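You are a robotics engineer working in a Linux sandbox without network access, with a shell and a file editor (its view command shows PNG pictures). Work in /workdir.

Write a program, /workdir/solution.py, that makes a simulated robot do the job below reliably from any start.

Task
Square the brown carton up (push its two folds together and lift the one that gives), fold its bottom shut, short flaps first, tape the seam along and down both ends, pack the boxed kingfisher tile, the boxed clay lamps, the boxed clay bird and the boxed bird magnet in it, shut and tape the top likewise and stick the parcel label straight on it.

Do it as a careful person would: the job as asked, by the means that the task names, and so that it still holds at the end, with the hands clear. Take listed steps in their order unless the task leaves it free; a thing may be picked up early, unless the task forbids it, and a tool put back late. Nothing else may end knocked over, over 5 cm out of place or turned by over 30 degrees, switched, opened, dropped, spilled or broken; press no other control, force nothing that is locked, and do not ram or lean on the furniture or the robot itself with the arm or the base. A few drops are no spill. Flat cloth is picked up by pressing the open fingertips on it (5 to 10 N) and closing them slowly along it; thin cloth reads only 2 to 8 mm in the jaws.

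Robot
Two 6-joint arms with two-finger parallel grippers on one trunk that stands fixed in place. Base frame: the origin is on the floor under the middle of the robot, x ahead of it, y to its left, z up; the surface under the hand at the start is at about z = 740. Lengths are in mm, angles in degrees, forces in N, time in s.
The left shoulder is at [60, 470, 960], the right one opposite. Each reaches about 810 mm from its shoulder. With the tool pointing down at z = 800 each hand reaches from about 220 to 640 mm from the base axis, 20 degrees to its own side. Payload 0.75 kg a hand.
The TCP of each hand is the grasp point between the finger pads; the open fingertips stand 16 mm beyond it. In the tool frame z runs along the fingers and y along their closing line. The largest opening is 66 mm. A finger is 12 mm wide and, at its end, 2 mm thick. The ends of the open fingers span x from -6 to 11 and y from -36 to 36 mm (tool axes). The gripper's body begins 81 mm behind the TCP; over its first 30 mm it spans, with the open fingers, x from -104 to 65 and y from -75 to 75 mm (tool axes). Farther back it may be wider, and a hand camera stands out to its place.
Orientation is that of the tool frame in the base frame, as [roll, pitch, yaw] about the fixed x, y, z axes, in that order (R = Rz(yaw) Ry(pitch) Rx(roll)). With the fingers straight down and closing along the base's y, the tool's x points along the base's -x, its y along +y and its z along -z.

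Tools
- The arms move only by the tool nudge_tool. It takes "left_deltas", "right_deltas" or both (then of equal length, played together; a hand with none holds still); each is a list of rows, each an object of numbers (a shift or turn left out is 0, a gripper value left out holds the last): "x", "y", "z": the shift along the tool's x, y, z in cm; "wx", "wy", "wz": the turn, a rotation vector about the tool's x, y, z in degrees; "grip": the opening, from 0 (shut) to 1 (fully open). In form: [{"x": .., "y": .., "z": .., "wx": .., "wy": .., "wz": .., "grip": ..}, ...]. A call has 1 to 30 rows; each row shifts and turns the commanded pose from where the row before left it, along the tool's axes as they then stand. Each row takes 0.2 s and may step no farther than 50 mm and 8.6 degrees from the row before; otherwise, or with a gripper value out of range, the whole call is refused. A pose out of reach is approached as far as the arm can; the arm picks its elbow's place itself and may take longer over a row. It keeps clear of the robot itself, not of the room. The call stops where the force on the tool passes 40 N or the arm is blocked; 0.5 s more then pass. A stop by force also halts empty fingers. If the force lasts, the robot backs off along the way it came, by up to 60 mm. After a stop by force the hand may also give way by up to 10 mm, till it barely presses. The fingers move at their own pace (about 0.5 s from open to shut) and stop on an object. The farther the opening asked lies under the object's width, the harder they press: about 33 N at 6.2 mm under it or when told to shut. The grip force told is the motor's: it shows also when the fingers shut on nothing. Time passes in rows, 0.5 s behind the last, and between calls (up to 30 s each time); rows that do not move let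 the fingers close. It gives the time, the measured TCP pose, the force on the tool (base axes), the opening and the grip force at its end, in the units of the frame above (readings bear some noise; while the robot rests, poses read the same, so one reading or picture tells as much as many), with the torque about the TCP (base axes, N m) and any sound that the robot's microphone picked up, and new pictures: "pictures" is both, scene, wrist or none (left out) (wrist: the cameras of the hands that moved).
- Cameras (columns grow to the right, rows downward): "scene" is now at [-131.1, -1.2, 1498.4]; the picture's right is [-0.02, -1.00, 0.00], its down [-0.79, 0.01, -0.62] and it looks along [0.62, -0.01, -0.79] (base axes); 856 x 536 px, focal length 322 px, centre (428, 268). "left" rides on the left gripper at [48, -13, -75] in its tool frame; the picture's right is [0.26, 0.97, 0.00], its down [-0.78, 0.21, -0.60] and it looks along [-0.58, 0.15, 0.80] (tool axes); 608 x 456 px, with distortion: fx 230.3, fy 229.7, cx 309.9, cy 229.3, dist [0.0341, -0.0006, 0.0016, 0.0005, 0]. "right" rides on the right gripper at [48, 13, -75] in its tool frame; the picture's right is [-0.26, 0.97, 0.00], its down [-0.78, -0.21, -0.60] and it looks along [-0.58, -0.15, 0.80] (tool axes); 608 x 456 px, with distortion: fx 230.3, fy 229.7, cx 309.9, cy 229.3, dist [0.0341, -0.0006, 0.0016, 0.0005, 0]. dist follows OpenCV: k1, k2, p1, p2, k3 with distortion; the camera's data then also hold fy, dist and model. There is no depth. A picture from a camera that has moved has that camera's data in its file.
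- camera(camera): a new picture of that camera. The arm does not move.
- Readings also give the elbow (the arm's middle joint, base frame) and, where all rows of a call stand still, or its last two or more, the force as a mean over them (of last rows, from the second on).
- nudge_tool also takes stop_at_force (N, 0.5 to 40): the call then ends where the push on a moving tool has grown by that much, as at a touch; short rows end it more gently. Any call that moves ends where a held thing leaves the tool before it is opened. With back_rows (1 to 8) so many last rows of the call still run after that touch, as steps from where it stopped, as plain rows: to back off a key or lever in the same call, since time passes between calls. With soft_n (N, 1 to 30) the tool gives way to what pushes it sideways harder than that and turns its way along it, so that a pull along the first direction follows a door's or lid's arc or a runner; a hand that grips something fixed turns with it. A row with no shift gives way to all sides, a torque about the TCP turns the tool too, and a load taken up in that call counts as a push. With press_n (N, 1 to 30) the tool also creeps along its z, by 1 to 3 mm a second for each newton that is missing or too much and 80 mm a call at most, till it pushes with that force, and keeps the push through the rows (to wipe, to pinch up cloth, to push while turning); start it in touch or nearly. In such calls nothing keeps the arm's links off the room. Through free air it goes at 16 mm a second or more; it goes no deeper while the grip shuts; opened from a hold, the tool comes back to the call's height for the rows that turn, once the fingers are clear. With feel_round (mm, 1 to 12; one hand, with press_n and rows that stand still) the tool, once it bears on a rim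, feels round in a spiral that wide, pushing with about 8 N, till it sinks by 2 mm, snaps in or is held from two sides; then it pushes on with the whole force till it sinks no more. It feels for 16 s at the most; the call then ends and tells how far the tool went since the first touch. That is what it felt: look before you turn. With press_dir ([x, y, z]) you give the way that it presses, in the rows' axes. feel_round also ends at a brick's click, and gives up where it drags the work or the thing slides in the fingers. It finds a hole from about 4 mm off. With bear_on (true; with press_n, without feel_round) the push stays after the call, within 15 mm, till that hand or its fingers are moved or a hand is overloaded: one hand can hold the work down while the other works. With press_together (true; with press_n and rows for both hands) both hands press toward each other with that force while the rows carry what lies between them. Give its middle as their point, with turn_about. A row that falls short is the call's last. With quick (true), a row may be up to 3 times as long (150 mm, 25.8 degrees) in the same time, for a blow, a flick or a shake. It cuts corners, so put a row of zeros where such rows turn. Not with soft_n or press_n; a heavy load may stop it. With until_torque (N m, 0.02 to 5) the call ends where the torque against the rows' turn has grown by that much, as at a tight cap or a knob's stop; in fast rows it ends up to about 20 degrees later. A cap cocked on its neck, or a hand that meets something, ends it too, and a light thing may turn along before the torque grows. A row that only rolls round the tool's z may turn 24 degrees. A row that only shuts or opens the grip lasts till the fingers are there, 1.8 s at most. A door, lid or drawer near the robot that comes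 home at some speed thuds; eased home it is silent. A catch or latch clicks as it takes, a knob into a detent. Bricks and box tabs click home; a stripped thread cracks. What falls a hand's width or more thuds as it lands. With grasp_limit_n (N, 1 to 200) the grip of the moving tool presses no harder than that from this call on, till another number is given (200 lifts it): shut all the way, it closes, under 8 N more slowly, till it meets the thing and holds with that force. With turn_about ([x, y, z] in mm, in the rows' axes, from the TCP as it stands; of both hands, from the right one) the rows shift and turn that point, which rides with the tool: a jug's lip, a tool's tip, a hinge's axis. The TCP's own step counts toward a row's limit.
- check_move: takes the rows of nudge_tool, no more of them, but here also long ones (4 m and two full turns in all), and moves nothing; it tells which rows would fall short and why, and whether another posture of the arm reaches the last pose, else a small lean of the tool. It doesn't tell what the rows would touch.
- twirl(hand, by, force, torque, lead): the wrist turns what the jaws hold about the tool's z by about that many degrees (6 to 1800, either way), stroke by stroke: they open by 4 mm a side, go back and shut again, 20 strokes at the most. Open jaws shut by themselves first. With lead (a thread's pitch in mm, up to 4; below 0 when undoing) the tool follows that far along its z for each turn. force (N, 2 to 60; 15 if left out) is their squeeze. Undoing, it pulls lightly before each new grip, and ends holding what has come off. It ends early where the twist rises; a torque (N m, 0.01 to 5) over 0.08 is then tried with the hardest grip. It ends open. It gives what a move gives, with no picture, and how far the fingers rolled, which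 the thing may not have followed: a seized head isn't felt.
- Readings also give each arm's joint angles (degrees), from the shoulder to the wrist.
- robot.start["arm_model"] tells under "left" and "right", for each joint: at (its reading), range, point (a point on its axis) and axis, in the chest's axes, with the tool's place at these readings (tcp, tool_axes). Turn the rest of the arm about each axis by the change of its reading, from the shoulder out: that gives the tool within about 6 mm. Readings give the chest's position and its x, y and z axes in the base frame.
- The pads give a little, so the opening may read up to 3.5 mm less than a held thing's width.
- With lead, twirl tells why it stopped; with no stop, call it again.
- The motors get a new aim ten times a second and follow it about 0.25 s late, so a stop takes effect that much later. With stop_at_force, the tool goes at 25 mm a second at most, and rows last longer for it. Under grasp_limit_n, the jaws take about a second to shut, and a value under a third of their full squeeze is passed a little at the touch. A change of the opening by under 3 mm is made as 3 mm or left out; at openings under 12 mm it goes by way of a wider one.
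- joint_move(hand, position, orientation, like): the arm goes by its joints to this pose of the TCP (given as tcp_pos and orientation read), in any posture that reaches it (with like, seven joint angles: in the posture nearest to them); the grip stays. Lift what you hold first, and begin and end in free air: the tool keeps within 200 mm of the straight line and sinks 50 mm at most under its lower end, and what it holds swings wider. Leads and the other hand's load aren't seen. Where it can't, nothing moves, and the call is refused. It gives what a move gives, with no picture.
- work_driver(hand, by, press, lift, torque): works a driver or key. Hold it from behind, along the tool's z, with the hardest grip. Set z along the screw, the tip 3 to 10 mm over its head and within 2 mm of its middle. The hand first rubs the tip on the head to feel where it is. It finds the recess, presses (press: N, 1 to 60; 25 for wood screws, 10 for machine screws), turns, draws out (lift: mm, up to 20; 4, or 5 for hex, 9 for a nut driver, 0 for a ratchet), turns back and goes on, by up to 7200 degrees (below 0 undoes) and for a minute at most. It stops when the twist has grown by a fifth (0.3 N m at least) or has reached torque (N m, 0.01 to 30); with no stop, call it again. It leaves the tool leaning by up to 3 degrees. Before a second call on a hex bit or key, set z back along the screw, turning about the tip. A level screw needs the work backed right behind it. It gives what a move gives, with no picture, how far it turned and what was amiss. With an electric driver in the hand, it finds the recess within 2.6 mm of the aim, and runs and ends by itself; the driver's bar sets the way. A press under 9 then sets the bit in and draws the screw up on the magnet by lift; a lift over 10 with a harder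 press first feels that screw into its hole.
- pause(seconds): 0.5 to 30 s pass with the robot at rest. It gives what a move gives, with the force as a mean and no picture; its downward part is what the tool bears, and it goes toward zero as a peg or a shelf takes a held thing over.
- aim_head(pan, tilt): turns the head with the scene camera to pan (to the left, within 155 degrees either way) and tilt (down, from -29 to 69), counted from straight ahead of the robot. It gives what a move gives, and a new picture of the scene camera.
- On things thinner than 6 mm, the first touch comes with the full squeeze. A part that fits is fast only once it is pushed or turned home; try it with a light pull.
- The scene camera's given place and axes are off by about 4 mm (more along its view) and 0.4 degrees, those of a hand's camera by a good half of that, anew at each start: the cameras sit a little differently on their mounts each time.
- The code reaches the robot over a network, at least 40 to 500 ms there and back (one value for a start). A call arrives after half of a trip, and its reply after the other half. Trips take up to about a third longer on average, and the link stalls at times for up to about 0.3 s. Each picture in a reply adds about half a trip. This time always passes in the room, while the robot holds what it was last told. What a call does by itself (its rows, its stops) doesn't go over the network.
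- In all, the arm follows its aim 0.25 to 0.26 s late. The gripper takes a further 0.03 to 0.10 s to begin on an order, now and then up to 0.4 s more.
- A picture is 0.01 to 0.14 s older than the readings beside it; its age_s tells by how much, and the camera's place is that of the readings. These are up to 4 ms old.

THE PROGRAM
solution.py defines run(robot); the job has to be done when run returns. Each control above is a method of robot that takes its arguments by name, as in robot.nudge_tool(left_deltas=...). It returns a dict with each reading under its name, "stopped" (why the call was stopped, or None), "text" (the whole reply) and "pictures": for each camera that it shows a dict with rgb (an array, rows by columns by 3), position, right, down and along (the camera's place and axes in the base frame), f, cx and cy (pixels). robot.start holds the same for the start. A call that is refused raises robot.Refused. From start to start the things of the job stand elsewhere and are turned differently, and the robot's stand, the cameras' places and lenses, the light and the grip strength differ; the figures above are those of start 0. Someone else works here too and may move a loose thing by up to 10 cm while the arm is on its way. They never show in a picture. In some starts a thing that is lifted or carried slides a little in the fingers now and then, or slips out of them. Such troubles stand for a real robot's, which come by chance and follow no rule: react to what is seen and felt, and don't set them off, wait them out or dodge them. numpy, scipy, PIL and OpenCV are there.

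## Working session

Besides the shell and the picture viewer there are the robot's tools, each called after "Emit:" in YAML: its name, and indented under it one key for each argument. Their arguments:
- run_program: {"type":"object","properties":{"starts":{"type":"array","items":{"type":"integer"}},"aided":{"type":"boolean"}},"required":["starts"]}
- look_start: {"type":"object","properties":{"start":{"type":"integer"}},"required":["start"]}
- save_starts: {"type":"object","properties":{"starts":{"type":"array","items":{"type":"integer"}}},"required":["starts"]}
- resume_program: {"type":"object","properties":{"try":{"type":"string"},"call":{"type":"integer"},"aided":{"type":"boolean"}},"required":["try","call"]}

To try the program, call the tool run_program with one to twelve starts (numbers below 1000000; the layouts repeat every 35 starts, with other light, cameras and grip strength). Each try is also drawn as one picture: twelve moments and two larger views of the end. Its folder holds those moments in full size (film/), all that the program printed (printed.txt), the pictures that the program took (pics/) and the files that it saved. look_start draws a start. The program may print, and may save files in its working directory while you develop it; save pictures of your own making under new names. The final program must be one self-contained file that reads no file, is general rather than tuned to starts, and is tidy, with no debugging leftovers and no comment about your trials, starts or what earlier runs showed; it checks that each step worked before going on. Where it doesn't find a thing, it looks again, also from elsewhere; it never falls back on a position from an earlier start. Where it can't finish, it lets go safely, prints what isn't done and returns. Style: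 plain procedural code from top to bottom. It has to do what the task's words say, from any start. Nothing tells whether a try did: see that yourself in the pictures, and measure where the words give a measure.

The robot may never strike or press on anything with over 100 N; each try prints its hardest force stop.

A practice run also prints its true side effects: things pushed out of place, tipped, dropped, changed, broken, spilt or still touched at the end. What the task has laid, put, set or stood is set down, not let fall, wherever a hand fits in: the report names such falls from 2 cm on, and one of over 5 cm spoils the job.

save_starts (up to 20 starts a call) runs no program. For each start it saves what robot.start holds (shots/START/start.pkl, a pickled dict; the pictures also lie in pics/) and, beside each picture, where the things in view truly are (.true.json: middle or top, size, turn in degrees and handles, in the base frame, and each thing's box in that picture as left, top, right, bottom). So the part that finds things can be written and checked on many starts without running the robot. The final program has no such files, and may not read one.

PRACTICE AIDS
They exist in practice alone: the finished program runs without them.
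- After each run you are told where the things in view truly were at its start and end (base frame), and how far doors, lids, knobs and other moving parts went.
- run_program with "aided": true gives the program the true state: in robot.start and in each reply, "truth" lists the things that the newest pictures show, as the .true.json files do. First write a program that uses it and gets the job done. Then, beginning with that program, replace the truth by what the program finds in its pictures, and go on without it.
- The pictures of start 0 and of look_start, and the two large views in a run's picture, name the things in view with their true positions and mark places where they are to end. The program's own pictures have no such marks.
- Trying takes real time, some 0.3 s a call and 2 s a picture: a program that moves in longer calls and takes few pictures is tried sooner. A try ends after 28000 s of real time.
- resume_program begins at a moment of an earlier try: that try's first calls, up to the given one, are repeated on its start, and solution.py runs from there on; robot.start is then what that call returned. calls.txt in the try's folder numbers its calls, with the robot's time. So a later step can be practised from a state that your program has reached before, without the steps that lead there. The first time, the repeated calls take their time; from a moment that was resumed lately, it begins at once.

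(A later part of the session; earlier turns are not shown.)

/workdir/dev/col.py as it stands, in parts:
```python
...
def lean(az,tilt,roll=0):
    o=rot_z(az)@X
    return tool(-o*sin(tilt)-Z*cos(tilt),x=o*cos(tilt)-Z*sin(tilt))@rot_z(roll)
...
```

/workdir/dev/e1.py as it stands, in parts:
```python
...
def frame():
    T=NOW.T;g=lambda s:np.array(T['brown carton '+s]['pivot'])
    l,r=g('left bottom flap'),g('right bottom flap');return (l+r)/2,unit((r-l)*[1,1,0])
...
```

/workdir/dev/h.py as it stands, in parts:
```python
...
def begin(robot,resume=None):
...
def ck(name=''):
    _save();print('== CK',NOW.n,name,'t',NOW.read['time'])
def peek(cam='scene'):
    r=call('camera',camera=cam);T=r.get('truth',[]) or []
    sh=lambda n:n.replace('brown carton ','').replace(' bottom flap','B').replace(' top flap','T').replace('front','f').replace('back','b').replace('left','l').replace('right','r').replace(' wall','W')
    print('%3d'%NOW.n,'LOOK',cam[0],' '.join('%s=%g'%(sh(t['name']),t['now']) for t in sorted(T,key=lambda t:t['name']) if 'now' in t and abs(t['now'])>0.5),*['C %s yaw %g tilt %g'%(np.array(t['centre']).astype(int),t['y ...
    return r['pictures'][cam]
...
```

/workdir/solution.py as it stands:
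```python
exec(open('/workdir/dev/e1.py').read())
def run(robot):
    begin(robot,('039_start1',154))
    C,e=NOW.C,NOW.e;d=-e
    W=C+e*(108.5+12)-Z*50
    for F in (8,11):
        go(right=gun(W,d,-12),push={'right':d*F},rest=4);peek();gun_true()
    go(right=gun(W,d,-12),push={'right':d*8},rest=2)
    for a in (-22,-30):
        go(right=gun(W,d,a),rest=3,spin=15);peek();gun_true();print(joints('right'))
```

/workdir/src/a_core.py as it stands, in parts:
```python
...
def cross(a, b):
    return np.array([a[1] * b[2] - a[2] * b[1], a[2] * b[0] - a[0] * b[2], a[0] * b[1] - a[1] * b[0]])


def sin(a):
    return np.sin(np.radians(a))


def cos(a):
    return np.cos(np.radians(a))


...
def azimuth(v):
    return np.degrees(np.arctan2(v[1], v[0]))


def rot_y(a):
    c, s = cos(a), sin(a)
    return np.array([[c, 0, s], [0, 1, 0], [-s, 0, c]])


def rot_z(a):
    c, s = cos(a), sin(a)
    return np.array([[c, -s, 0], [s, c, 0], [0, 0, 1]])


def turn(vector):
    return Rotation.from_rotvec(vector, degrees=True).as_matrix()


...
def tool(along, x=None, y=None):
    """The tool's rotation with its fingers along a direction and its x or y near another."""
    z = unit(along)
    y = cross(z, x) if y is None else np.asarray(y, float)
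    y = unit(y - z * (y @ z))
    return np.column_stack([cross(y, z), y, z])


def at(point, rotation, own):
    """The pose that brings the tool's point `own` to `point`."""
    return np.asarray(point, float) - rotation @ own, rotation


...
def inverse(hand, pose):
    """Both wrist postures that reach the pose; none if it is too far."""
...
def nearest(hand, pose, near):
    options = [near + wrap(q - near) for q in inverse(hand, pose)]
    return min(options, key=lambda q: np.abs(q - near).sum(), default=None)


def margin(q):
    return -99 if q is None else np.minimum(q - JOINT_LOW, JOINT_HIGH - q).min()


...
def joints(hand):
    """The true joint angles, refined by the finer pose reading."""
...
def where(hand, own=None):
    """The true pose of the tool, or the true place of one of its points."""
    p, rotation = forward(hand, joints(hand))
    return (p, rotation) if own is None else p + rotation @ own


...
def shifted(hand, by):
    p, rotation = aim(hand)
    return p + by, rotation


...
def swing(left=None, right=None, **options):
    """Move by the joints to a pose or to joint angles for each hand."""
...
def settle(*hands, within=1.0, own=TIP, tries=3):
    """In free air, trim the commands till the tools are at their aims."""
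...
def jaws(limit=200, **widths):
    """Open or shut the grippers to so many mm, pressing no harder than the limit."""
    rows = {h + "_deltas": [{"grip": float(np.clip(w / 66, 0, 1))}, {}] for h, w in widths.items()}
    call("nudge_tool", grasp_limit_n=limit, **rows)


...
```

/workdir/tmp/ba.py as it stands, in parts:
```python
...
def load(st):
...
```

Emit:
resume_program:
  try: "runs/039_start1"
  call: 154
  aided: true

```text
start 1: the program ran to its end; ended at 290 s after 9 calls; force stops 0; side effects: sh gun is still touched; sh carton back bottom is still touched; sh carton front bottom is still touched; picture: runs/041_start1/film.png
truly, at the start (base frame, mm): brown carton middle [426.0, 110.0, 742.0], turned -88.0 degrees; boxed kingfisher tile middle [507.0, 516.0, 765.0], turned 157.0 degrees; brown carton inside top [382.0, 109.0, 818.0], turned -88.0 degrees; boxed clay lamps middle [310.0, 370.0, 767.0], turned 96.0 degrees; boxed clay bird middle [347.0, 485.0, 770.0], turned -3.0 degrees; boxed bird magnet middle [396.0, 339.0, 763.0], turned 55.0 degrees; parcel label middle [429.0, -378.0, 827.0], turned -92.0 degrees; brown carton back bottom flap middle [343.0, -43.0, 751.0], turned to 0.0 degrees (shut 90.0, open 0.0); brown carton back wall middle [432.0, -40.0, 751.0], turned to 178.0 degrees (shut 90.0, open 0.0); brown carton front bottom flap middle [338.0, 107.0, 742.0], turned to 0.0 degrees (shut 90.0, open 0.0); brown carton left bottom flap middle [340.0, 137.0, 748.0], turned to 0.0 degrees (shut 90.0, open 0.0); brown carton left wall middle [425.0, 140.0, 748.0], turned to 2.0 degrees (shut 90.0, open 0.0); brown carton back top flap middle [521.0, -36.0, 751.0], turned to 0.0 degrees (shut 90.0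, open 0.0); brown carton front top flap middle [515.0, 114.0, 742.0], turned to 0.0 degrees (shut 90.0, open 0.0); brown carton left top flap middle [510.0, 144.0, 748.0], turned to 0.0 degrees (shut 90.0, open 0.0); order ware board middle [430.0, 384.0, 746.0], turned -88.0 degrees
truly, at the end (base frame, mm): brown carton middle [308.0, 7.0, 866.0], turned -79.0 degrees; boxed kingfisher tile middle [507.0, 516.0, 765.0], turned 157.0 degrees; brown carton inside top [383.0, 21.0, 911.0], turned -79.0 degrees; boxed clay lamps middle [310.0, 370.0, 767.0], turned 96.0 degrees; boxed clay bird middle [347.0, 486.0, 770.0], turned -3.0 degrees; boxed bird magnet middle [396.0, 339.0, 763.0], turned 55.0 degrees; parcel label middle [429.0, -378.0, 827.0], turned -92.0 degrees; brown carton left bottom flap middle [370.0, 87.0, 913.0], turned to 90.0 degrees (shut 90.0, open 0.0); brown carton front bottom flap middle [345.0, 14.0, 917.0], turned to 90.3 degrees (shut 90.0, open 0.0); brown carton back bottom flap middle [422.0, 25.0, 917.0], turned to 90.2 degrees (shut 90.0, open 0.0); blue tape gun middle [424.0, -206.0, 960.0], turned 97.0 degrees; brown carton left wall middle [364.0, 125.0, 866.0], turned to 88.8 degrees (shut 90.0, open 0.0); brown carton back wall middle [459.0, 32.0, 866.0], turned to 91.2 degrees (shut 90.0, open 0.0); brown carton right bottom flap middle [397.0, -48.0, 913.0], turned to 90.0 degrees (shut 90.0, open 0.0); brown carton left top flap middle [364.0, 125.0, 782.0], turned to -0.0 degrees (shut 90.0, open 0.0); brown carton right wall middle [403.0, -85.0, 866.0], turned to 88.8 degrees (shut 90.0, open 0.0)
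truly, parts that move: brown carton back bottom flap turns from 90 (shut) to 0 (open) degrees: 0 at the start, 0 to 90.2 on the way, 90.2 at the end; brown carton back wall turns from 90 (shut) to 0 (open) degrees: 178 at the start, 91.2 to 178 on the way, 91.2 at the end; brown carton front bottom flap turns from 90 (shut) to 0 (open) degrees: 0 at the start, 0 to 90.3 on the way, 90.3 at the end; brown carton left bottom flap turns from 90 (shut) to 0 (open) degrees: 0 at the start, 0 to 90 on the way, 90 at the end; brown carton left wall turns from 90 (shut) to 0 (open) degrees: 2 at the start, 2 to 88.8 on the way, 88.8 at the end; brown carton back top flap turns from 90 (shut) to 0 (open) degrees: 0 at the start, 0 to 0 on the way, 0 at the end; brown carton front top flap turns from 90 (shut) to 0 (open) degrees: 0 at the start, 0 to 0 on the way, 0 at the end; brown carton left top flap turns from 90 (shut) to 0 (open) degrees: 0 at the start, 0 to 0 on the way, -0 at the end
155 r tip [401.  -89.8 869.3] miss [-4.5  9.7  2.3] F [-1.8 -7.  -4.5] g 22.0
156 LOOK s bB=90.1 bW=91.2 fB=90.3 lB=90 lW=88.8 rB=90 rW=88.8 C [307   7 866] yaw -80 tilt 90
   gun phi 39.8 w.v 23.1 |w| 95.0 roller [-154.6  -31.7  113. ] world [400.4 -90.8 867.1] tilt 90
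157 r tip [397.8 -82.8 871.7] miss [-7.7 16.7  4.7] F [-1.1 -6.6 -3.8] g 22.7
158 LOOK s bB=90.2 bW=91.2 fB=90.3 lB=90 lW=88.8 rB=90 rW=88.8 C [308   7 866] yaw -80 tilt 90
   gun phi 40.5 w.v 27.5 |w| 95.2 roller [-152.6  -28.9  114.9] world [400.4 -86.  869.2] tilt 91
159 r tip [399.7 -82.2 872.7] miss [-5.8 17.3  5.7] F [ 0.1 -4.1 -3.2] g 22.7
160 r tip [398.6 -86.8 868.3] miss [-6.9 12.7  1.3] F [ 3.9  2.5 -5.1] g 22.7
161 LOOK s bB=90.2 bW=91.2 fB=90.3 lB=90 lW=88.8 rB=90 rW=88.8 C [308   7 866] yaw -79 tilt 90
   gun phi 40.5 w.v 26.3 |w| 94.9 roller [-152.8  -29.5  115.1] world [401.  -88.9 865.1] tilt 91
[ 41.5  -5.9 119.5 141.5 -16.   74.5]
162 r tip [403.  -89.8 869.4] miss [-2.5  9.7  2.4] F [ 4.6  2.5 -4.4] g 22.2
163 LOOK s bB=90.2 bW=91.2 fB=90.3 lB=90 lW=88.8 rB=90 rW=88.8 C [308   7 866] yaw -79 tilt 90
   gun phi 41.2 w.v 25.0 |w| 95.9 roller [-151.6  -30.   117.6] world [407.8 -90.2 865.6] tilt 90
[ 35.1  -6.8 125.3 161.6  -4.7  57.7]
```

```bash
cd /workdir && GAMMA=0.8 python3 dev/sheet.py 041 scene 3 5 440 215 550 295
```

```text
/workdir/runs/041_start1 5
```

View /workdir/tmp/a.png

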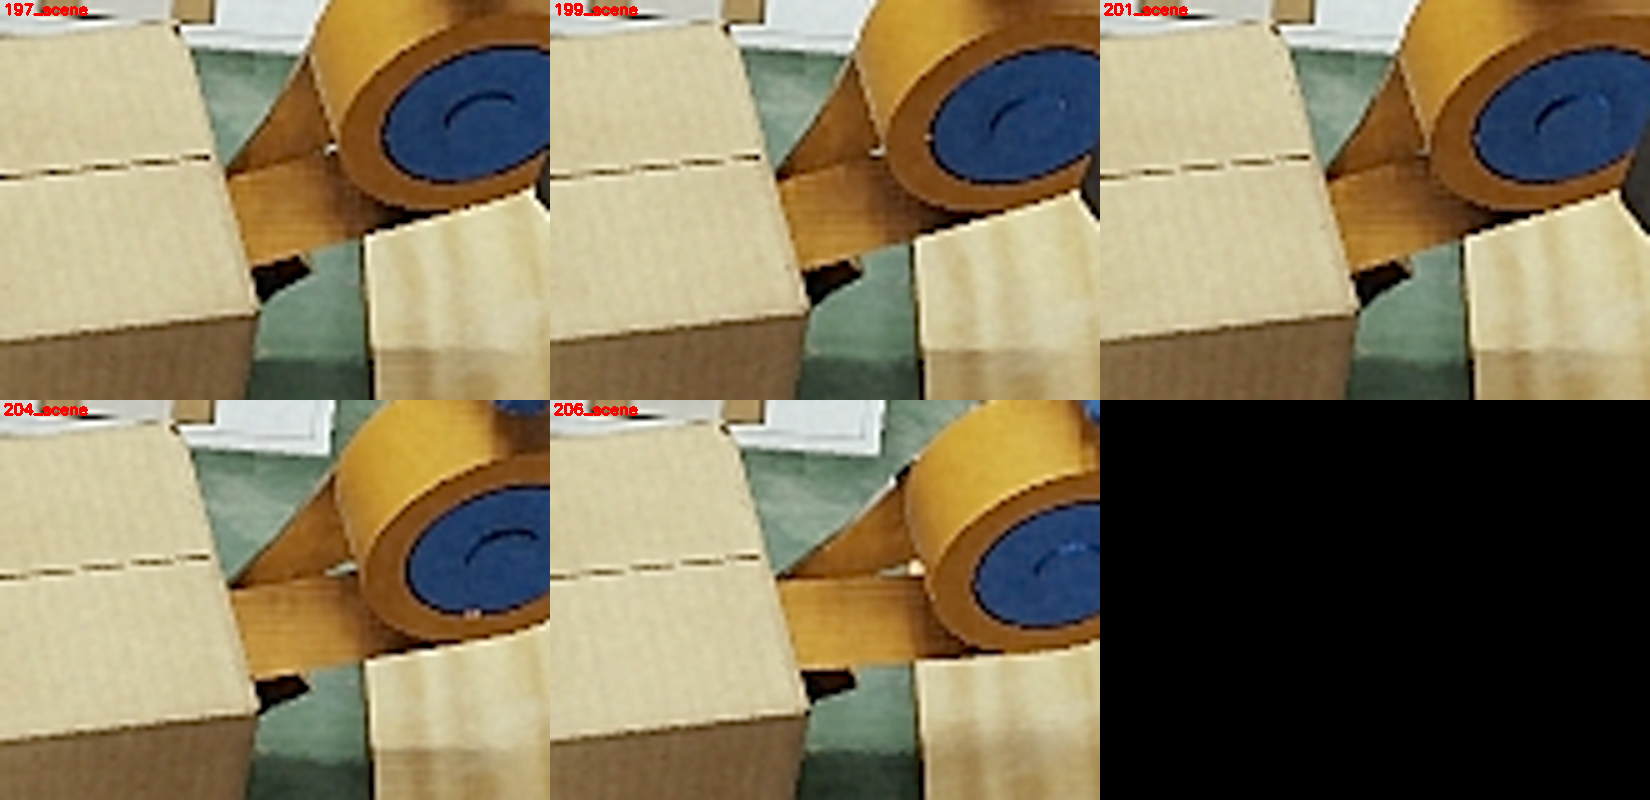

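```bash
cd /workdir && for r in 027 029 033 035 036 037 038; do echo "#### $r"; cat runs/${r}_start1/solution.py; done
```

```text
#### 027
exec(open('/workdir/dev/h.py').read())
def run(robot):
    begin(robot);known(1)
    t=NOW.T['brown carton'];c=np.array(t['centre']);c[2]=TABLE;e=rot_z(t['yaw'])@X;n=cross(Z,e)
    NOW.c,NOW.e,NOW.nn=c,e,n
    CORNER=np.array([6,0,16.]);EDGE=np.array([0,-33,16.])
    RL=tool(e*sin(20)-Z*cos(20),x=e)
    RR=lambda a:tool(-e*sin(a)-Z*cos(a),x=-n)
    L=c-105*e-35*n;Rf=c+255*e-35*n
    anchor('left',posture('left',at(L-e*8+Z*150,RL,CORNER)));anchor('right',posture('right',at(Rf+e*6+Z*150,RR(18),EDGE)))
    jaws(left=0)
    ARM['left'].push_at=CORNER;ARM['right'].push_at=EDGE
    go(at(L-e*6+Z*25,RL,CORNER),at(Rf+e*6+Z*30,RR(18),EDGE))
    go(at(L-e*5+Z*4.1,RL,CORNER),at(Rf+e*5+Z*8.6,RR(18),EDGE),speed=30,push={'left':-3*Z})
    settle('right',own=EDGE,within=.7)
    ck('down')
    go(at(L+Z*4.1,RL,CORNER),at(Rf+Z*8.6,RR(18),EDGE),speed=20)
    peek('right');peek('left')
    for P in (4,12,22):
        go(aim('left'),aim('right'),push={'left':e*P-5*Z,'right':-e*P});peek()
    ck('pushed')
    H=c+105*e-35*n+3.5*Z
    for th,P in ((4,24),(7,24),(11,20),(16,12),(25,6),(45,4),(68,3)):
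        d=e*cos(th)+Z*sin(th)
        go(aim('left'),at(H+150*d,RR(18+.3*th),EDGE),speed=50,push={'left':e*P-5*Z,'right':-d*P});peek()
    ck('open')
    peek('right');peek('left')
#### 029
exec(open('/workdir/dev/h.py').read())
def run(robot):
    begin(robot,('027_start1',31))
    c,e,n=NOW.c,NOW.e,NOW.nn
    EDGE=np.array([0,-33,16.])
    RR=lambda a:tool(-e*sin(a)-Z*cos(a),x=-n)
    H=c+105*e-35*n+3.5*Z+e*4
    d=e*cos(73)+Z*sin(73)
    go(right=at(H+150*d,RR(18+.3*73),EDGE),speed=50,push={'right':-d*8});peek()
    go(left=shifted('left',-e*5),push={'left':0*Z},speed=60);peek()
    go(left=shifted('left',Z*25-e*12),speed=60);peek()
    go(left=shifted('left',Z*130-e*40))
    for th,P in ((80,8),(90,8)):
        d=e*cos(th)+Z*sin(th)
        go(right=at(H+150*d,RR(18+.3*th),EDGE),speed=50,push={'right':-d*P});peek()
    ck('ninety')
    if NOW.T['brown carton']['tilt']>5: return
    G=tool(n*cos(35)-Z*sin(35),x=-Z)
    t=NOW.T['brown carton left bottom flap'];print(t)
    pl=np.array(t['centre'])-n*12
    ARM['left'].push_at=np.zeros(3)
    swing(left=(pl-G[:,2]*70-e*70+Z*30,G));jaws(left=66)
    go(left=(pl-G[:,2]*60,G));peek('left')
    go(left=(pl,G),speed=60);settle('left',own=np.zeros(3),within=2);peek('left')
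    jaws(left=0,limit=20);peek()
    ck('leftpinch')
    go(right=shifted('right',Z*30+e*25),push={'right':0*Z},speed=60);peek()
    t=NOW.T['brown carton right bottom flap'];print(t)
    pr=np.array(t['centre'])-n*12
    ARM['right'].push_at=np.zeros(3)
    swing(right=(pr-G[:,2]*70+e*70+Z*60,G))
    go(right=(pr-G[:,2]*60,G));peek('right')
    go(right=(pr,G),speed=60);settle('right',own=np.zeros(3),within=2);peek('right')
    jaws(right=0,limit=6);peek()
    ck('both')
    print(joints('left'),joints('right'))
#### 033
exec(open('/workdir/dev/h.py').read());exec(open('/workdir/dev/col.py').read())
def frame():
    T=NOW.T;g=lambda s:np.array(T['brown carton '+s]['pivot'])
    l,r=g('left bottom flap'),g('right bottom flap');return (l+r)/2,unit((r-l)*[1,1,0])
def fold(C,outs,R,half,angles,r=48):
    P=lambda h,o,z:at(C+outs[h]*(half+o)+Z*z,R[h],TIP)
    swing(*[P(h,25,98) for h in HANDS]);print(joints('left'),joints('right'))
    go(*[P(h,25,r) for h in HANDS])
    A=lambda h,a:P(h,-r*sin(a)+5.5*cos(a),r*cos(a)+4.5*sin(a))
    for part in angles:
        go(*[[A(h,a) for a in part] for h in HANDS],speed=60);peek()
    go(*[shifted(h,-aim(h)[1][:,2]*70) for h in HANDS],speed=80);peek()
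    go(*[shifted(h,Z*70-aim(h)[1][:,2]*[60,60,0]) for h in HANDS])
def run(robot):
    begin(robot,('030_start1',53))
    c,e,n=NOW.c,NOW.e,NOW.nn
    pl,G=aim('left')
    arc=lambda a:(pl+210*(sin(a)*Z+(1-cos(a))*e),G)
    go(left=[arc(a) for a in (7,14,21,28,35,43)],speed=100);peek()
    go(left=[arc(a) for a in (35,28,21,14,7,1)],speed=100);peek()
    go(right=shifted('right',Z*30+e*25),speed=60);go(left=(pl+e*8,G));pl=pl+e*8
    pr=pl+e*213.5
    ARM['right'].push_at=np.zeros(3)
    swing(right=(pr-G[:,2]*70+e*70+Z*60,G))
    go(right=(pr-G[:,2]*60,G))
    go(right=(pr,G),speed=60)
    jaws(right=0,limit=5);peek()
    ck('both')
    M0=(pl+pr)/2
    def hands(M,yaw,flip,br):
        Rz=rot_z(yaw);ee=Rz@e;nn=Rz@n
        T=lambda b:tool(nn*cos(b)-Z*sin(b),x=-Z*cos(b)-nn*sin(b))
        return (M-ee*106.75,T(35+flip)),(M+ee*106.75,T(br))
    goal=np.array([380,0,963.5])
    steps=[(M0+Z*40,0,0,35)]+[(M0+(goal-M0)*s+Z*(40*(1-s)+45*sin(180*s)+15*s),-2*s,90*s,35+35*s) for s in np.linspace(0,1,10)[1:]]
    P=[hands(*s) for s in steps]
    go([p[0] for p in P],[p[1] for p in P],speed=120,spin=30);peek()
    go(shifted('left',-Z*16),shifted('right',-Z*16),speed=40)
    jaws(left=30,right=30)
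    go(*[shifted(h,-aim(h)[1][:,2]*70) for h in HANDS]);peek();jaws(left=0,right=0)
    ck('standing')
    C,e=frame();m=cross(Z,e)
    for h in HANDS: ARM[h].push_at=TIP
    fold(C,{'left':-e,'right':e},{'left':lean(azimuth(-e),25,-90),'right':lean(azimuth(e),25,90)},105,[(0,15,30,45,60),(75,90),(105,122)])
    peek();ck('short')
    C,e=frame();m=cross(Z,e)
    fold(C+4*Z,{'left':m,'right':-m},{'left':lean(azimuth(-e)-4,43,0),'right':lean(azimuth(e)-10,40,0)},75,[(0,15,30,45,60),(75,90),(105,120)])
    peek();ck('long')
#### 035
exec(open('/workdir/dev/h.py').read());exec(open('/workdir/dev/col.py').read())
def frame():
    T=NOW.T;g=lambda s:np.array(T['brown carton '+s]['pivot'])
    l,r=g('left bottom flap'),g('right bottom flap');return (l+r)/2,unit((r-l)*[1,1,0])
def run(robot):
    begin(robot,('034_start1',83));VERB[0]=False
    C,e=frame();m=cross(Z,e);outs={'left':-e,'right':e}
    def A(h,a,tilt=None,r=48):
        o=outs[h];tilt=np.interp(a,[100,150],[25,3]) if tilt is None else tilt
        R=lean(azimuth(o),tilt,-90 if h=='left' else 90)
        return at(C+o*(105-r*sin(a)+4*cos(a))+Z*(r*cos(a)+2*sin(a)),R,TIP)
    def cyc(aL,aR,hold):
        go([A('left',a) for a in np.linspace(45,aL,7)],[A('right',a) for a in np.linspace(45,aR,7)],speed=80)
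        if hold: call('pause',seconds=hold)
        peek()
        go([A('left',a) for a in np.linspace(aL,45,7)],[A('right',a) for a in np.linspace(aR,45,7)],speed=80);peek()
    cyc(120,120,0);cyc(120,135,0);cyc(120,135,10);cyc(120,150,0);cyc(120,150,20);cyc(140,162,0)
    call('pause',seconds=20);peek()
#### 036
exec(open('/workdir/dev/e1.py').read())
def run(robot):
    begin(robot,('035_start1',111))
    C,e=frame();m=cross(Z,e);outs={'left':-e,'right':e}
    def A(h,a,r=40):
        o=outs[h];tilt=np.interp(a,[100,160],[25,-6])
        R=lean(azimuth(o),tilt,-90 if h=='left' else 90)
        return at(C+o*(105-r*sin(a)+4*cos(a))+Z*(r*cos(a)+2*sin(a)),R,TIP)
    go(right=shifted('right',Z*60+e*60))
    go([A('left',a) for a in np.linspace(45,162,7)],speed=80);call('pause',seconds=12);peek()
    go([A('left',a) for a in np.linspace(162,45,7)],speed=80);peek()
    go(shifted('left',Z*70-e*30))
    ck('short')
    C,e=frame();m=cross(Z,e);C=C+4*Z;outs={'left':m,'right':-m};r=48
    R={'left':lean(azimuth(-e)-4,43,0),'right':lean(azimuth(e)-10,40,0)}
    P=lambda h,o,z:at(C+outs[h]*(75+o)+Z*z,R[h],TIP)
    swing(*[P(h,25,98) for h in HANDS])
    go(*[P(h,25,r) for h in HANDS])
    B=lambda h,a:P(h,-r*sin(a)+6*cos(a),r*cos(a)+6*sin(a))
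    for part in [(0,15,30),(45,60),(75,90)]:
        if not go(*[[B(h,a) for a in part] for h in HANDS],speed=60): return
        peek()
    call('pause',seconds=10)
    go(*[[B(h,a) for a in (75,60,45,30,20)] for h in HANDS],speed=60);peek()
    go(*[shifted(h,Z*60-aim(h)[1][:,2]*[40,40,0]) for h in HANDS]);peek()
    ck('long')
#### 037
exec(open('/workdir/dev/e1.py').read())
def run(robot):
    begin(robot,('036_start1',131))
    C,e=frame();m=cross(Z,e);C=C+4*Z;NOW.C,NOW.e=C,e
    G=np.array([427,-245,772.]);RG=rot_z(-2)
    g=G+RG@[-42,-17,0];R=tool(-Z,y=RG[:,1])
    RL=lean(azimuth(-e),35,0);L=C-e*55
    ARM['right'].push_at=np.zeros(3)
    jaws(left=66,right=66)
    go(right=shifted('right',-Y*130))
    swing(at(L+Z*85,RL,TIP),(g+Z*90,R))
    go(at(L+Z*55,RL,TIP),(g+Z*25,R));settle('left',within=1.5);peek()
    go(at(L+Z*25,RL,TIP),(g,R),speed=40);peek()
    go(at(L+Z*7,RL,TIP),speed=30,push={'left':-Z*8});peek();peek('left')
    settle('right',own=np.zeros(3),within=1.5)
    jaws(right=0)
    ARM['right'].load=3.8;ARM['right'].load_at=np.array([-50,0,-9.]);ARM['right'].push_at=ROLLER
    go(right=[shifted('right',Z*40),shifted('right',Z*180-Y*30)],speed=100)
    ck('gun')
    W=C+e*(108.5+12)-Z*48
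    swing(right=gun(W+e*50+Z*20,-e,-5));print(joints('right'))
    go(right=gun(W+e*15,-e,-5));settle('right',own=ROLLER,within=1.5)
    peek();peek('left');peek('right')
    ck('ready')
#### 038
exec(open('/workdir/dev/e1.py').read())
def run(robot):
    begin(robot,('037_start1',148))
    NOW.Gt,NOW.roller=gun_true();ARM['right'].push_at=NOW.roller;ARM['right'].load_at=NOW.roller*.35
    C,e=NOW.C,NOW.e;d=-e
    go(left=shifted('left',-Z*4),push={'left':-Z*12})
    W=C+e*(108.5+12)-Z*50
    go(right=[gun(W+e*60,d,-30),gun(W+e*25,d,-60)]);settle('right',own=NOW.roller,within=1.5);print(joints('right'));peek();gun_true()
    go(right=gun(W,d,-60),speed=30);peek();gun_true()
    go(right=gun(W,d,-60),push={'right':d*4},rest=4);peek();gun_true()
    ck('wall')
    go(right=gun(W+Z*50,d,-55),speed=30);peek();gun_true()
    E=C+e*105+Z*0
    for a,l in((30,-45),(60,-30),(90,-15)):
        o=e*cos(a)+Z*sin(a)
        go(right=gun(E+o*15.5,d,l),push={'right':-o*5},speed=30,spin=20)
    peek();gun_true()
    go(right=gun(C+e*50+Z*15.5,d,-15),push={'right':-Z*8},speed=40);peek();gun_true();peek('left')
    go(right=gun(C+e*0+Z*15.5,d,-15),speed=40);peek();gun_true();peek('left')
```

```bash
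cd /workdir && for r in 036 037; do echo "#### $r"; cut -c1-190 runs/${r}_start1/printed.txt; done
```

```text
#### 036
112 r tip [ 392.5 -134.2 1005.7] miss [-0.2 -1.  -2.7] F [3.6 3.1 0.5] g 0.0
113 l tip [383.7  83.8 879.1] miss [-1.2 -1.4  3.6] F [-4.   4.4  2.9] g 0.0
115 LOOK s bB=-0.8 bW=92.6 fB=-1.4 fT=1.3 lB=140.6 lW=87.4 rB=86.5 rW=87.4 C [311   8 874] yaw -88 tilt 90
116 l tip [384.4  76.  943.3] miss [-1.   0.   0.6] F [ 4.5 -4.6  0.1] g 0.0
117 LOOK s bB=-0.7 bW=92.6 fB=-1.4 fT=1.3 lB=91.4 lW=87.4 rB=86.5 rW=87.4 C [312  10 866] yaw -88 tilt 90
118 l tip [ 382.   105.6 1010.1] miss [-1.9 -0.3 -2.6] F [-0.3  0.3 -3.1] g 0.0
== CK 118 short t 219.6
119 l tip [ 487.1   14.5 1015.4] miss [-1.3  0.8  0.4] F [-7.8  5.2 -2.7] g 0.0 | r tip [ 287.4    6.  1012.7] miss [-1.2  0.7 -2.3] F [3.5 4.7 0.5] g 0.0
120 l tip [487.2  15.5 965.3] miss [-1.2  1.8  0.3] F [ 2.  -1.   2.6] g 0.0 | r tip [286.6   5.8 964.9] miss [-2.   0.5 -0.1] F [0.  0.2 1.9] g 0.0
121 l tip [454.8  21.4 960.3] miss [10.2  9.5 -1.3] F [11.8 -2.  -0.1] g 0.0 | r tip [323.9  10.8 962.2] miss [-8.4  3.7  0.6] F [-9.4 -7.1  2.1] g 0.0
122 LOOK s bB=20.7 bW=91.7 fB=16.6 lB=85.5 lW=88.3 rB=86.5 rW=88.3 C [310   7 866] yaw -80 tilt 90
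123 l tip [440.8  21.5 956.9] miss [15.9 10.4 10.7] F [13.1 -1.2  2.8] g 0.0 | r tip [343.1  14.1 951.5] miss [-9.   6.2  5.3] F [-9.3 -3.8  4.5] g 0.0
124 LOOK s bB=33.5 bT=-0.9 bW=91 fB=49.5 fT=2.6 lB=87.7 lW=89 rB=86.5 rW=89 C [308   7 866] yaw -80 tilt 90
125 l tip [423.4  13.1 934.6] miss [ 7.9  2.5 11.6] F [5.  0.5 8.1] g 0.0 | r tip [353.8  14.2 932.5] miss [-7.7  5.9  9.5] F [-3.2  3.2  7.2] g 0.0
126 LOOK s bB=75.6 bT=-1 bW=91.1 fB=78.8 fT=2.8 lB=89.2 lW=88.9 rB=89 rW=88.9 C [307   7 866] yaw -80 tilt 90
128 l tip [451.4  12.9 964.6] miss [-1.2  0.7  0.4] F [-6.1  4.8 -1.8] g 0.0 | r tip [323.4   5.5 960.9] miss [-1.  -1.2 -3.2] F [ 3.5  4.3 -0.6] g 0.0
129 LOOK s bB=46.7 bT=-0.8 bW=91.3 fB=48.1 fT=2 lB=87.9 lW=88.7 rB=87.8 rW=88.7 C [307   7 866] yaw -80 tilt 90
130 l tip [ 452.8   39.6 1023.4] miss [-0.6  0.1 -0.8] F [-1.   0.2 -2.9] g 0.0 | r tip [ 321.1  -18.9 1022.5] miss [ 0.2 -0.2 -1.6] F [ 0.2  0.7 -2.9] g 0.0
131 LOOK s bB=46.7 bT=-0.8 bW=91.3 fB=48.1 fT=2 lB=87.9 lW=88.7 rB=87.8 rW=88.7 C [307   7 866] yaw -80 tilt 90
== CK 131 long t 246.8
#### 037
132 jaws {'left': (65.8, 0.0), 'right': (65.8, 0.0)}
133 r tip [ 319.2 -159.2 1035.3] miss [-0.4 -0.3 -1.1] F [3.2 3.2 0.1] g 65.8
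134 l tip [ 372.8   73.1 1001.8] miss [-0.7  0.1 -0.2] F [ 4.5 -4.2  0.7] g 65.8 | r tip [ 385.3 -260.3  860.3] miss [ 0.8  0.2 -1.7] F [-3.5 -2.3 -0.1] g 65.8
135 l tip [372.6  72.8 972.7] miss [-0.8 -0.3  0.7] F [ 1.2 -0.9  2.2] g 65.8 | r tip [ 385.1 -261.7  796.6] miss [ 0.7 -1.1 -0.4] F [0.4 0.7 1.8] g 65.8
136 LOOK s bB=46.7 bW=91.3 fB=48.1 lB=87.9 lW=88.7 rB=87.8 C [307   7 866] yaw -80 tilt 90
137 l tip [372.3  70.9 948.5] miss [-1.2 -2.1  6.5] F [0.6 0.1 7. ] g 66.0 | r tip [ 384.5 -261.5  771.7] miss [ 0.1 -1.  -0.3] F [-0.2  0.1  2.4] g 65.8
138 LOOK s bB=61.9 bW=91.3 fB=59.1 lB=88.4 lW=88.7 rB=88.5 C [308   7 866] yaw -80 tilt 90
139 l tip [373.   69.6 930.7] miss [-0.5 -3.5  6.7] F [ 1.4 -0.7 11.9] g 65.3
140 LOOK s bB=80.9 bW=91.3 fB=80.5 lB=89.3 lW=88.7 rB=89.3 C [308   7 866] yaw -80 tilt 90
141 LOOK l bB=80.9 bW=91.3 fB=80.6 lB=89.3 lW=88.7 rB=89.3 C [308   7 866] yaw -80 tilt 90
142 jaws {'right': (21.8, 33.1)}
143 r tip [ 569.6 -326.1  962.3] miss [2.9 4.3 1.3] F [ 3.1  2.1 -7.8] g 21.8
== CK 143 gun t 264.9
144 r tip [ 413.9 -147.9  884.3] miss [-0.8  0.7 -4.7] F [ 3.3  4.  -6.1] g 21.8
[ 53.5   1.5 128.7  55.4 -55.7 146.1]
145 r tip [ 407.2 -113.9  868.3] miss [-1.   0.3 -0.7] F [-1.7 -3.9 -3.2] g 21.8
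146 LOOK s bB=83.2 bW=91.3 fB=83 lB=89.4 lW=88.7 rB=89.4 rW=88.7 C [308   7 866] yaw -80 tilt 90
147 LOOK l bB=83.2 bW=91.3 fB=83 lB=89.4 lW=88.7 rB=89.4 rW=88.7 C [308   7 866] yaw -80 tilt 90
148 LOOK r bB=83.2 bW=91.3 fB=83 lB=89.4 lW=88.7 rB=89.4 rW=88.7 C [308   7 866] yaw -80 tilt 90
== CK 148 ready t 272.2
```

```bash
cd /workdir && cat > tmp/feas.py <<'EOF'
import json
exec(open('/workdir/src/a_core.py').read())
np.set_printoptions(precision=0,suppress=True,linewidth=200)
rows=[]
for s in range(35):
    T={t['name']:t for t in json.load(open(f'/workdir/shots/{s}/pics/000_scene.true.json'))['things']}
    c=T['brown carton'];g=T.get('blue tape gun');f=T.get('label feeder');l=T.get('parcel label')
    b1=T.get('order ware board');b2=T.get('packing ware board')
    print(s,'c',np.array(c['centre'][:2]),c['yaw'],'gun',g and (np.array(g['centre'][:2]),g['yaw']),'lab',l and (np.array(l['centre'][:2]),l['yaw']),'boards',b1 and np.array(b1['centre'][:2]),b2 and np.array(b2['centre'][:2]),'leaf',T.get('carton leaflet') and np.array(T['carton leaflet']['centre'][:2]))
EOF
python3 tmp/feas.py
```

```text
0 c [466.  71.] -82.0 gun None lab (array([ 482., -431.]), -93.0) boards [487. 341.] None leaf None
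1 c [426. 110.] -88.0 gun None lab (array([ 429., -378.]), -92.0) boards [430. 384.] None leaf None
2 c [426. 198.] -83.0 gun (array([ 435., -142.]), 4.0) lab (array([ 451., -273.]), -86.0) boards [425. 479.] None leaf None
3 c [482.  99.] -88.0 gun (array([ 463., -239.]), 4.0) lab (array([ 479., -371.]), -86.0) boards [484. 378.] None leaf None
4 c [415.  11.] -81.0 gun None lab (array([ 432., -473.]), -93.0) boards [445. 301.] None leaf None
5 c [481.  15.] -100.0 gun None lab (array([ 464., -457.]), -93.0) boards [475. 280.] None leaf None
6 c [427.  -9.] -101.0 gun None lab (array([ 422., -487.]), -99.0) boards [442. 295.] None leaf None
7 c [479.  98.] -104.0 gun None lab (array([ 469., -381.]), -92.0) boards [482. 386.] None leaf None
8 c [451.   2.] -80.0 gun None lab (array([ 499., -486.]), -85.0) boards [454. 282.] None leaf None
9 c [420. 110.] -90.0 gun None lab (array([ 400., -380.]), -105.0) boards [409. 374.] None leaf None
10 c [418. 206.] -85.0 gun (array([ 412., -136.]), 3.0) lab (array([ 427., -268.]), -87.0) boards [428. 472.] [ 418. -203.] leaf NoneTraceback (most recent call last):
  File "/workdir/tmp/feas.py", line 7, in <module>
    c=T['brown carton'];g=T.get('blue tape gun');f=T.get('label feeder');l=T.get('parcel label')
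      ~^^^^^^^^^^^^^^^^
KeyError: 'brown carton'
```

```bash
cd /workdir && cat > tmp/feas.py <<'EOF'
import json,glob,numpy as np
np.set_printoptions(precision=0,suppress=True,linewidth=200)
for s in range(35):
    T={}
    for f in glob.glob(f'/workdir/shots/{s}/pics/*.true.json'): T.update({t['name']:t for t in json.load(open(f))['things']})
    P=lambda n:(' %s %d,%d/%d'%(n.split()[-1][:5],*T[n]['centre'][:2],T[n].get('yaw',0))) if n in T else ''
    print(s,*[P(n) for n in('brown carton','blue tape gun','parcel label','order ware board','packing ware board','carton leaflet')])
EOF
python3 tmp/feas.py
```

```text
0  carto 466,71/-82   label 482,-431/-93  board 487,341/-93  
1  carto 426,110/-88   label 429,-378/-92  board 430,384/-88  
2  carto 426,198/-83  gun 435,-142/4  label 451,-273/-86  board 425,479/-95  
3  carto 482,99/-88  gun 463,-239/4  label 479,-371/-86  board 484,378/-89  
4  carto 415,11/-81   label 432,-473/-93  board 445,301/-86  
5  carto 481,15/-100   label 464,-457/-93  board 475,280/-90  
6  carto 427,-9/-101   label 422,-487/-99  board 442,295/-95  
7  carto 479,98/-104   label 469,-381/-92  board 482,386/-87  
8  carto 451,2/-80   label 499,-486/-85  board 454,282/-89  
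9  carto 420,110/-90   label 400,-380/-105  board 409,374/-89  
10  carto 418,206/-85  gun 412,-136/3  label 427,-268/-87  board 428,472/-93  board 418,-203/-87 
11   gun 474,-301/-15  label 447,-431/-105  board 484,333/-96  
12  carto 484,70/-89  gun 485,-296/-4  label 482,-428/-94  board 471,348/-90  
13  carto 487,54/-91   label 477,-420/-96  board 489,352/-86  
14  carto 476,155/-85  gun 481,-185/1  label 490,-317/-89  board 466,435/-93  
15  carto 410,95/-84  gun 413,-252/2  label 424,-384/-88  board 444,371/-88  
16  carto 472,39/-94  gun 489,-291/-3  label 490,-423/-93  board 488,329/-92  
17  carto 426,57/-91   label 425,-424/-89  board 424,327/-91  
18  carto 454,181/-92  gun 482,-202/-5  label 477,-335/-95   
19  carto 405,3/-104   label 405,-483/-102  board 439,288/-93  
20  carto 435,39/-90  gun 422,-301/4  label 438,-433/-86   
21  carto 484,43/-93  gun 479,-293/-8  label 467,-425/-98  board 482,335/-86  
22  carto 470,60/-95   label 496,-409/-92  board 478,333/-89  
23  carto 474,65/-103   label 468,-424/-97  board 457,349/-95  
24  carto 399,105/-90  gun 416,-226/0  label 422,-358/-90  board 426,387/-92  
25  carto 416,166/-89  gun 432,-199/-6  label 424,-332/-96  board 432,445/-83  
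26  carto 468,175/-78  gun 460,-175/-1  label 465,-308/-91  board 481,451/-93  board 461,-242/-91 
27  carto 431,168/-96  gun 418,-190/11  label 449,-319/-79  board 410,440/-86  
28  carto 448,-1/-94   label 486,-475/-94  board 456,289/-93  
29  carto 470,53/-103   label 480,-434/-96  board 473,324/-93  
30  carto 466,204/-97  gun 483,-141/-3  label 482,-274/-93  board 463,478/-88  board 481,-208/-93 
31  carto 483,56/-89   label 461,-432/-92  board 493,335/-95  
32  carto 454,88/-97  gun 472,-265/4  label 486,-397/-86  board 476,389/-98  
33  carto 463,39/-90  gun 465,-294/-3  label 465,-427/-93  board 466,331/-92  
34  carto 449,169/-101  gun 460,-207/5  label 477,-339/-85  board 470,446/-91  
```

```bash
cd /workdir && cat > tmp/feas.py <<'EOF'
exec(open('/workdir/src/a_core.py').read())
np.set_printoptions(precision=0,suppress=True,linewidth=200)
def hold(sx,phi):
    u=np.array([sx*cos(phi),0,sin(phi)]);v=np.array([0,-sx,0.]);G=np.column_stack([u,v,cross(u,v)])
    return G,G@[183.5,-33.5,9]
def gun(H,P,d,l):
    t=cross(d,Z);G=turn(-t*l)@np.column_stack([-Z,-d,-t]);return at(P,G@H[0].T,H[1])
def path(H,C,az,l1,l2):
    d=rot_z(az)@X;P=[]
    P+=[gun(H,C-d*140-Z*50,d,l1),gun(H,C-d*117-Z*50,d,l1),gun(H,C-d*117+Z*20,d,l1)]
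    for s in np.linspace(0,1,10): P.append(gun(H,C+d*(-105+210*s)+Z*15,d,l1+(l2-l1)*s))
    P+=[gun(H,C+d*117,d,l2),gun(H,C+d*117-Z*60,d,l2)]
    best=(-99,None)
    for q in inverse('right',P[0]):
        Q=[q]
        for p in P[1:]:
            Q.append(nearest('right',p,Q[-1]))
            if Q[-1] is None: break
        else:
            m=min(min(margin(q) for q in Q),min(abs(q[4]) for q in Q))
            if m>best[0]: best=(m,np.array(Q))
    return best
for sx,phi in((-1,39),(1,45),(1,20),(1,0)):
  H=hold(sx,phi)
  for l1,l2 in((-45,55),(-60,55),(-45,20)):
    print('sx',sx,'phi',phi,l1,l2)
    for C in((340,-80),(340,55),(410,-80),(410,55)):
        for z in (917,845):
            print('  ',C,z,[int(path(H,np.array([*C,z]),az,l1,l2)[0]) for az in(100,110,120,130,140,150,160,170)],end='')
        print()
EOF
python3 tmp/feas.py
```

```text
sx -1 phi 39 -45 55
   (340, -80) 917 [-99, -99, -99, -47, -49, -56, -99, -99]   (340, -80) 845 [-99, -99, -99, -60, -59, -67, -76, -99]
   (340, 55) 917 [-99, -99, -99, -99, -99, -30, -99, -99]   (340, 55) 845 [-99, -99, -99, -99, -99, -40, -99, -99]
   (410, -80) 917 [-99, -99, -99, -39, -48, -99, -99, -99]   (410, -80) 845 [-99, -99, -99, -52, -58, -99, -99, -99]
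   (410, 55) 917 [-99, -99, -99, -99, -99, -99, -99, -99]   (410, 55) 845 [-99, -99, -99, -99, -99, -99, -99, -99]
sx -1 phi 39 -60 55
   (340, -80) 917 [-99, -99, -99, -47, -49, -56, -99, -99]   (340, -80) 845 [-99, -99, -99, -60, -59, -67, -99, -99]
   (340, 55) 917 [-99, -99, -99, -99, -99, -30, -99, -99]   (340, 55) 845 [-99, -99, -99, -99, -99, -40, -99, -99]
   (410, -80) 917 [-99, -99, -99, -40, -48, -99, -99, -99]   (410, -80) 845 [-99, -99, -99, -52, -58, -99, -99, -99]
   (410, 55) 917 [-99, -99, -99, -99, -99, -99, -99, -99]   (410, 55) 845 [-99, -99, -99, -99, -99, -99, -99, -99]
sx -1 phi 39 -45 20
   (340, -80) 917 [-99, -58, -59, -60, -59, -53, -99, -99]   (340, -80) 845 [2, -60, -63, -67, -71, -74, -72, -99]
   (340, 55) 917 [-99, -99, -99, -99, -43, -41, -99, -99]   (340, 55) 845 [-99, -99, -99, -99, -54, -54, -99, -99]
   (410, -80) 917 [-99, -56, -56, -54, -50, -99, -99, -99]   (410, -80) 845 [-99, -60, -62, -66, -67, -99, -99, -99]
   (410, 55) 917 [-99, -99, -99, -99, -99, -99, -99, -99]   (410, 55) 845 [-99, -99, -99, -99, -46, -99, -99, -99]
sx 1 phi 45 -45 55
   (340, -80) 917 [-99, -99, -99, -99, 29, 21, -99, -99]   (340, -80) 845 [-99, -99, -99, 8, 23, 17, -99, -99]
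   (340, 55) 917 [-99, -99, -99, -99, -99, -99, -99, -99]   (340, 55) 845 [-99, -99, -99, -99, -99, -99, -99, -99]
   (410, -80) 917 [-99, -99, -99, -99, 19, -99, -99, -99]   (410, -80) 845 [-99, -99, -99, 9, 15, -99, -99, -99]
   (410, 55) 917 [-99, -99, -99, -99, -99, -99, -99, -99]   (410, 55) 845 [-99, -99, -99, -99, -99, -99, -99, -99]
sx 1 phi 45 -60 55
   (340, -80) 917 [-99, -99, -99, -99, 23, 4, -99, -99]   (340, -80) 845 [-99, -99, -99, 8, 16, -1, -99, -99]
   (340, 55) 917 [-99, -99, -99, -99, -99, -99, -99, -99]   (340, 55) 845 [-99, -99, -99, -99, -99, -99, -99, -99]
   (410, -80) 917 [-99, -99, -99, -99, 1, -99, -99, -99]   (410, -80) 845 [-99, -99, -99, 9, -4, -99, -99, -99]
   (410, 55) 917 [-99, -99, -99, -99, -99, -99, -99, -99]   (410, 55) 845 [-99, -99, -99, -99, -99, -99, -99, -99]
sx 1 phi 45 -45 20
   (340, -80) 917 [-99, 5, 33, 40, 36, 21, -99, -99]   (340, -80) 845 [-99, 17, 23, 27, 30, 17, -99, -99]
   (340, 55) 917 [-99, -99, -99, -99, -99, -99, -99, -99]   (340, 55) 845 [-99, -99, -99, -99, 21, 5, -99, -99]
   (410, -80) 917 [-99, -99, 26, 35, 19, -99, -99, -99]   (410, -80) 845 [-99, 20, 26, 29, 15, -99, -99, -99]
   (410, 55) 917 [-99, -99, -99, -99, -99, -99, -99, -99]   (410, 55) 845 [-99, -99, -99, -99, 6, -99, -99, -99]
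sx 1 phi 20 -45 55
   (340, -80) 917 [-99, -99, 6, 4, 4, 4, 1, -99]   (340, -80) 845 [-99, -99, 11, 14, 10, 10, 13, -8]
   (340, 55) 917 [-99, -99, -99, -99, 6, 9, 8, -99]   (340, 55) 845 [-99, -99, -99, -99, 4, 5, 2, -99]
   (410, -80) 917 [-99, -99, 3, 6, 7, 5, -99, -99]   (410, -80) 845 [-99, -99, 11, 9, 9, 12, -99, -99]
   (410, 55) 917 [-99, -99, -99, -99, 11, 8, -99, -99]   (410, 55) 845 [-99, -99, -99, -99, 2, 1, -99, -99]
sx 1 phi 20 -60 55
   (340, -80) 917 [-99, -99, 3, 4, 8, 9, 5, -99]   (340, -80) 845 [-99, -99, 11, 12, 11, 12, 0, -99]
   (340, 55) 917 [-99, -99, -99, -99, 6, 9, -99, -99]   (340, 55) 845 [-99, -99, -99, -99, 4, 4, -99, -99]
   (410, -80) 917 [-99, -99, 7, 5, 5, 3, -99, -99]   (410, -80) 845 [-99, -99, 11, 11, 8, -2, -99, -99]
   (410, 55) 917 [-99, -99, -99, -99, 11, -99, -99, -99]   (410, 55) 845 [-99, -99, -99, -99, 5, -99, -99, -99]
sx 1 phi 20 -45 20
   (340, -80) 917 [16, 9, 4, 4, 6, 5, 3, -99]   (340, -80) 845 [18, 25, 19, 14, 11, 10, 10, -8]
   (340, 55) 917 [-99, -99, -99, 1, 5, 8, 8, -99]   (340, 55) 845 [-99, -99, 8, 13, 7, 3, 2, -99]
   (410, -80) 917 [15, 8, 2, 3, 6, 5, -99, -99]   (410, -80) 845 [22, 20, 14, 10, 9, 9, -99, -99]
   (410, 55) 917 [-99, -99, -99, 6, 10, 8, -99, -99]   (410, 55) 845 [-99, -99, -99, 6, 2, 2, -99, -99]
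sx 1 phi 0 -45 55
   (340, -80) 917 [-99, 16, 26, 32, 29, 29, 26, 15]   (340, -80) 845 [-9, 9, 18, 26, 31, 25, 17, 7]
   (340, 55) 917 [-99, -99, -99, 5, 21, 23, 17, -99]   (340, 55) 845 [-99, -99, -99, -1, 13, 19, 9, -99]
   (410, -80) 917 [-99, 15, 26, 28, 27, 24, 11, -99]   (410, -80) 845 [-99, 7, 17, 25, 24, 15, 3, -99]
   (410, 55) 917 [-99, -99, -99, 4, 20, 16, -99, -99]   (410, 55) 845 [-99, -99, -99, -2, 13, 8, -99, -99]
sx 1 phi 0 -60 55
   (340, -80) 917 [-99, 16, 26, 32, 29, 27, 17, 5]   (340, -80) 845 [-9, 9, 18, 26, 23, 16, 8, -4]
   (340, 55) 917 [-99, -99, -99, 5, 21, 21, 9, -99]   (340, 55) 845 [-99, -99, -99, -1, 13, 11, 0, -99]
   (410, -80) 917 [-99, 15, 26, 29, 25, 16, 0, -99]   (410, -80) 845 [-99, 7, 17, 22, 15, 6, -10, -99]
   (410, 55) 917 [-99, -99, -99, 4, 20, 8, -99, -99]   (410, 55) 845 [-99, -99, -99, -2, 11, 0, -99, -99]
sx 1 phi 0 -45 20
   (340, -80) 917 [17, 26, 37, 33, 30, 29, 26, 15]   (340, -80) 845 [9, 18, 26, 32, 31, 25, 17, 7]
   (340, 55) 917 [-99, -99, 20, 29, 27, 24, 17, -99]   (340, 55) 845 [-99, -1, 14, 23, 27, 19, 9, -99]
   (410, -80) 917 [29, 37, 34, 30, 28, 24, 11, -99]   (410, -80) 845 [21, 29, 35, 30, 24, 15, 3, -99]
   (410, 55) 917 [-99, -99, 17, 27, 22, 16, -99, -99]   (410, 55) 845 [-99, -99, 12, 21, 19, 8, -99, -99]
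```

```bash
cd /workdir
cat > dev/e2.py <<'EOF'
exec(open('/workdir/dev/e1.py').read())
CORNER=np.array([-6,0,16.])
def clasp_poses(C,e,b,tau=35,out=0):
    m=cross(Z,e);l=Z*cos(b)+m*sin(b);P=[]
    for h in HANDS:
        o=e*MIRROR[h];P.append(at(C+o*(106.75+out),tool(-(l*cos(tau)+o*sin(tau)),x=o),CORNER))
    return P
GT=np.diag([1,-1,-1.])
GRIP=np.array([-38,-17,0.])
def gun_hand(c,G):   # hand pose for gun frame at centre c (c at TCP height)
    return c+G@GRIP,G@GT.T
def gun_raised(c,yaw,s):
    G0=rot_z(yaw);piv=np.array([141.5,-58,-20.])
    G=G0@rot_y(32*min(1,s*1.6))@turn(X*58*max(0,(s-.25)/.75))
    pts=np.array([[141.5+12*cos(a),-50.5+12*sin(a),g] for a in range(-120,61,10) for g in(-20,36)])
    p=c+G0@piv-G@piv;p[2]=c[2]-20-(pts@G.T)[:,2].min()
    return gun_hand(p,G)
def gun_true(show=True):
    T=NOW.T['blue tape gun'];p,R=where('right');c=R.T@(np.array(T['centre'])-p);hd=R.T@(np.array(T['handles'][0])-p)
    w=c-hd;phi=np.degrees(np.arctan2(w[2],w[0]));tw=np.degrees(np.arcsin(-w[1]/np.linalg.norm(w))-np.arcsin(17/95))
    if show: print('   gun c',c,'hd',hd,'phi %.1f twist %.1f'%(phi,tw))
EOF
cat > solution.py <<'EOF'
exec(open('/workdir/dev/e2.py').read())
def run(robot):
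    begin(robot,('036_start1',131))
    C,e=frame();C=C-Z*43
    jaws(left=66,right=66)
    for h in HANDS: ARM[h].push_at=CORNER
    go(shifted('left',Y*90+Z*20),shifted('right',-Y*90+Z*20))
    swing(*clasp_poses(C+Z*70,e,-30,out=50))
    go(*clasp_poses(C,e,-30,out=25));peek()
    go(*clasp_poses(C,e,-30),speed=40,push={'left':e*7,'right':-e*7});peek()
    a0=azimuth(e);goal=np.array([380,10,C[2]])
    E=lambda s:rot_z(a0+(-38-a0)*s)@X
    P=[clasp_poses(C+(goal-C)*s+Z*4*(0<s<1),E(s),-30) for s in np.linspace(0,1,7)[1:]];e=E(1)
    go([p[0] for p in P],[p[1] for p in P],speed=80,spin=25,push={'left':e*7,'right':-e*7});peek()
    go(*clasp_poses(goal,e,-30,out=25),push={'left':0*Z,'right':0*Z},speed=60);peek()
    go(*clasp_poses(goal+Z*80,e,-30,out=45))
    ck('yawed')
    C,e=frame();C=C+4*Z;NOW.C,NOW.e=C,e;d=-e
    c=np.array([427,-245,772.]);g,R=gun_hand(c,rot_z(-2))
    RL=lean(azimuth(d),35,0);L=C+d*55
    ARM['right'].push_at=np.zeros(3);ARM['left'].push_at=TIP
    go(shifted('left',Z*60),shifted('right',-Y*100+Z*30))
    swing(at(L+Z*85,RL,TIP),(g+Z*110,R));print(joints('left'),joints('right'))
    go(at(L+Z*55,RL,TIP),(g+Z*45,R));peek()
    go(at(L+Z*25,RL,TIP),(g,R),speed=40)
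    go(at(L+Z*4,RL,TIP),speed=30,push={'left':-Z*12});peek()
    settle('right',own=np.zeros(3),within=1.5)
    jaws(right=0);peek('right');gun_true()
    ck('gripped')
    ARM['right'].load=2.5;ARM['right'].load_at=np.zeros(3)
    for part in ((.1,.2,.3,.4,.5),(.6,.7,.8,.9,1)):
        go(right=[gun_raised(c,-2,s) for s in part],speed=80,spin=25);peek();gun_true();print(joints('right'))
    ARM['right'].load=3.8;ARM['right'].load_at=np.array([68,-10,-9.])
    go(right=shifted('right',Z*70),speed=80);peek();gun_true();peek('right')
    ck('gun')
EOF
```

```text
(no output)
```

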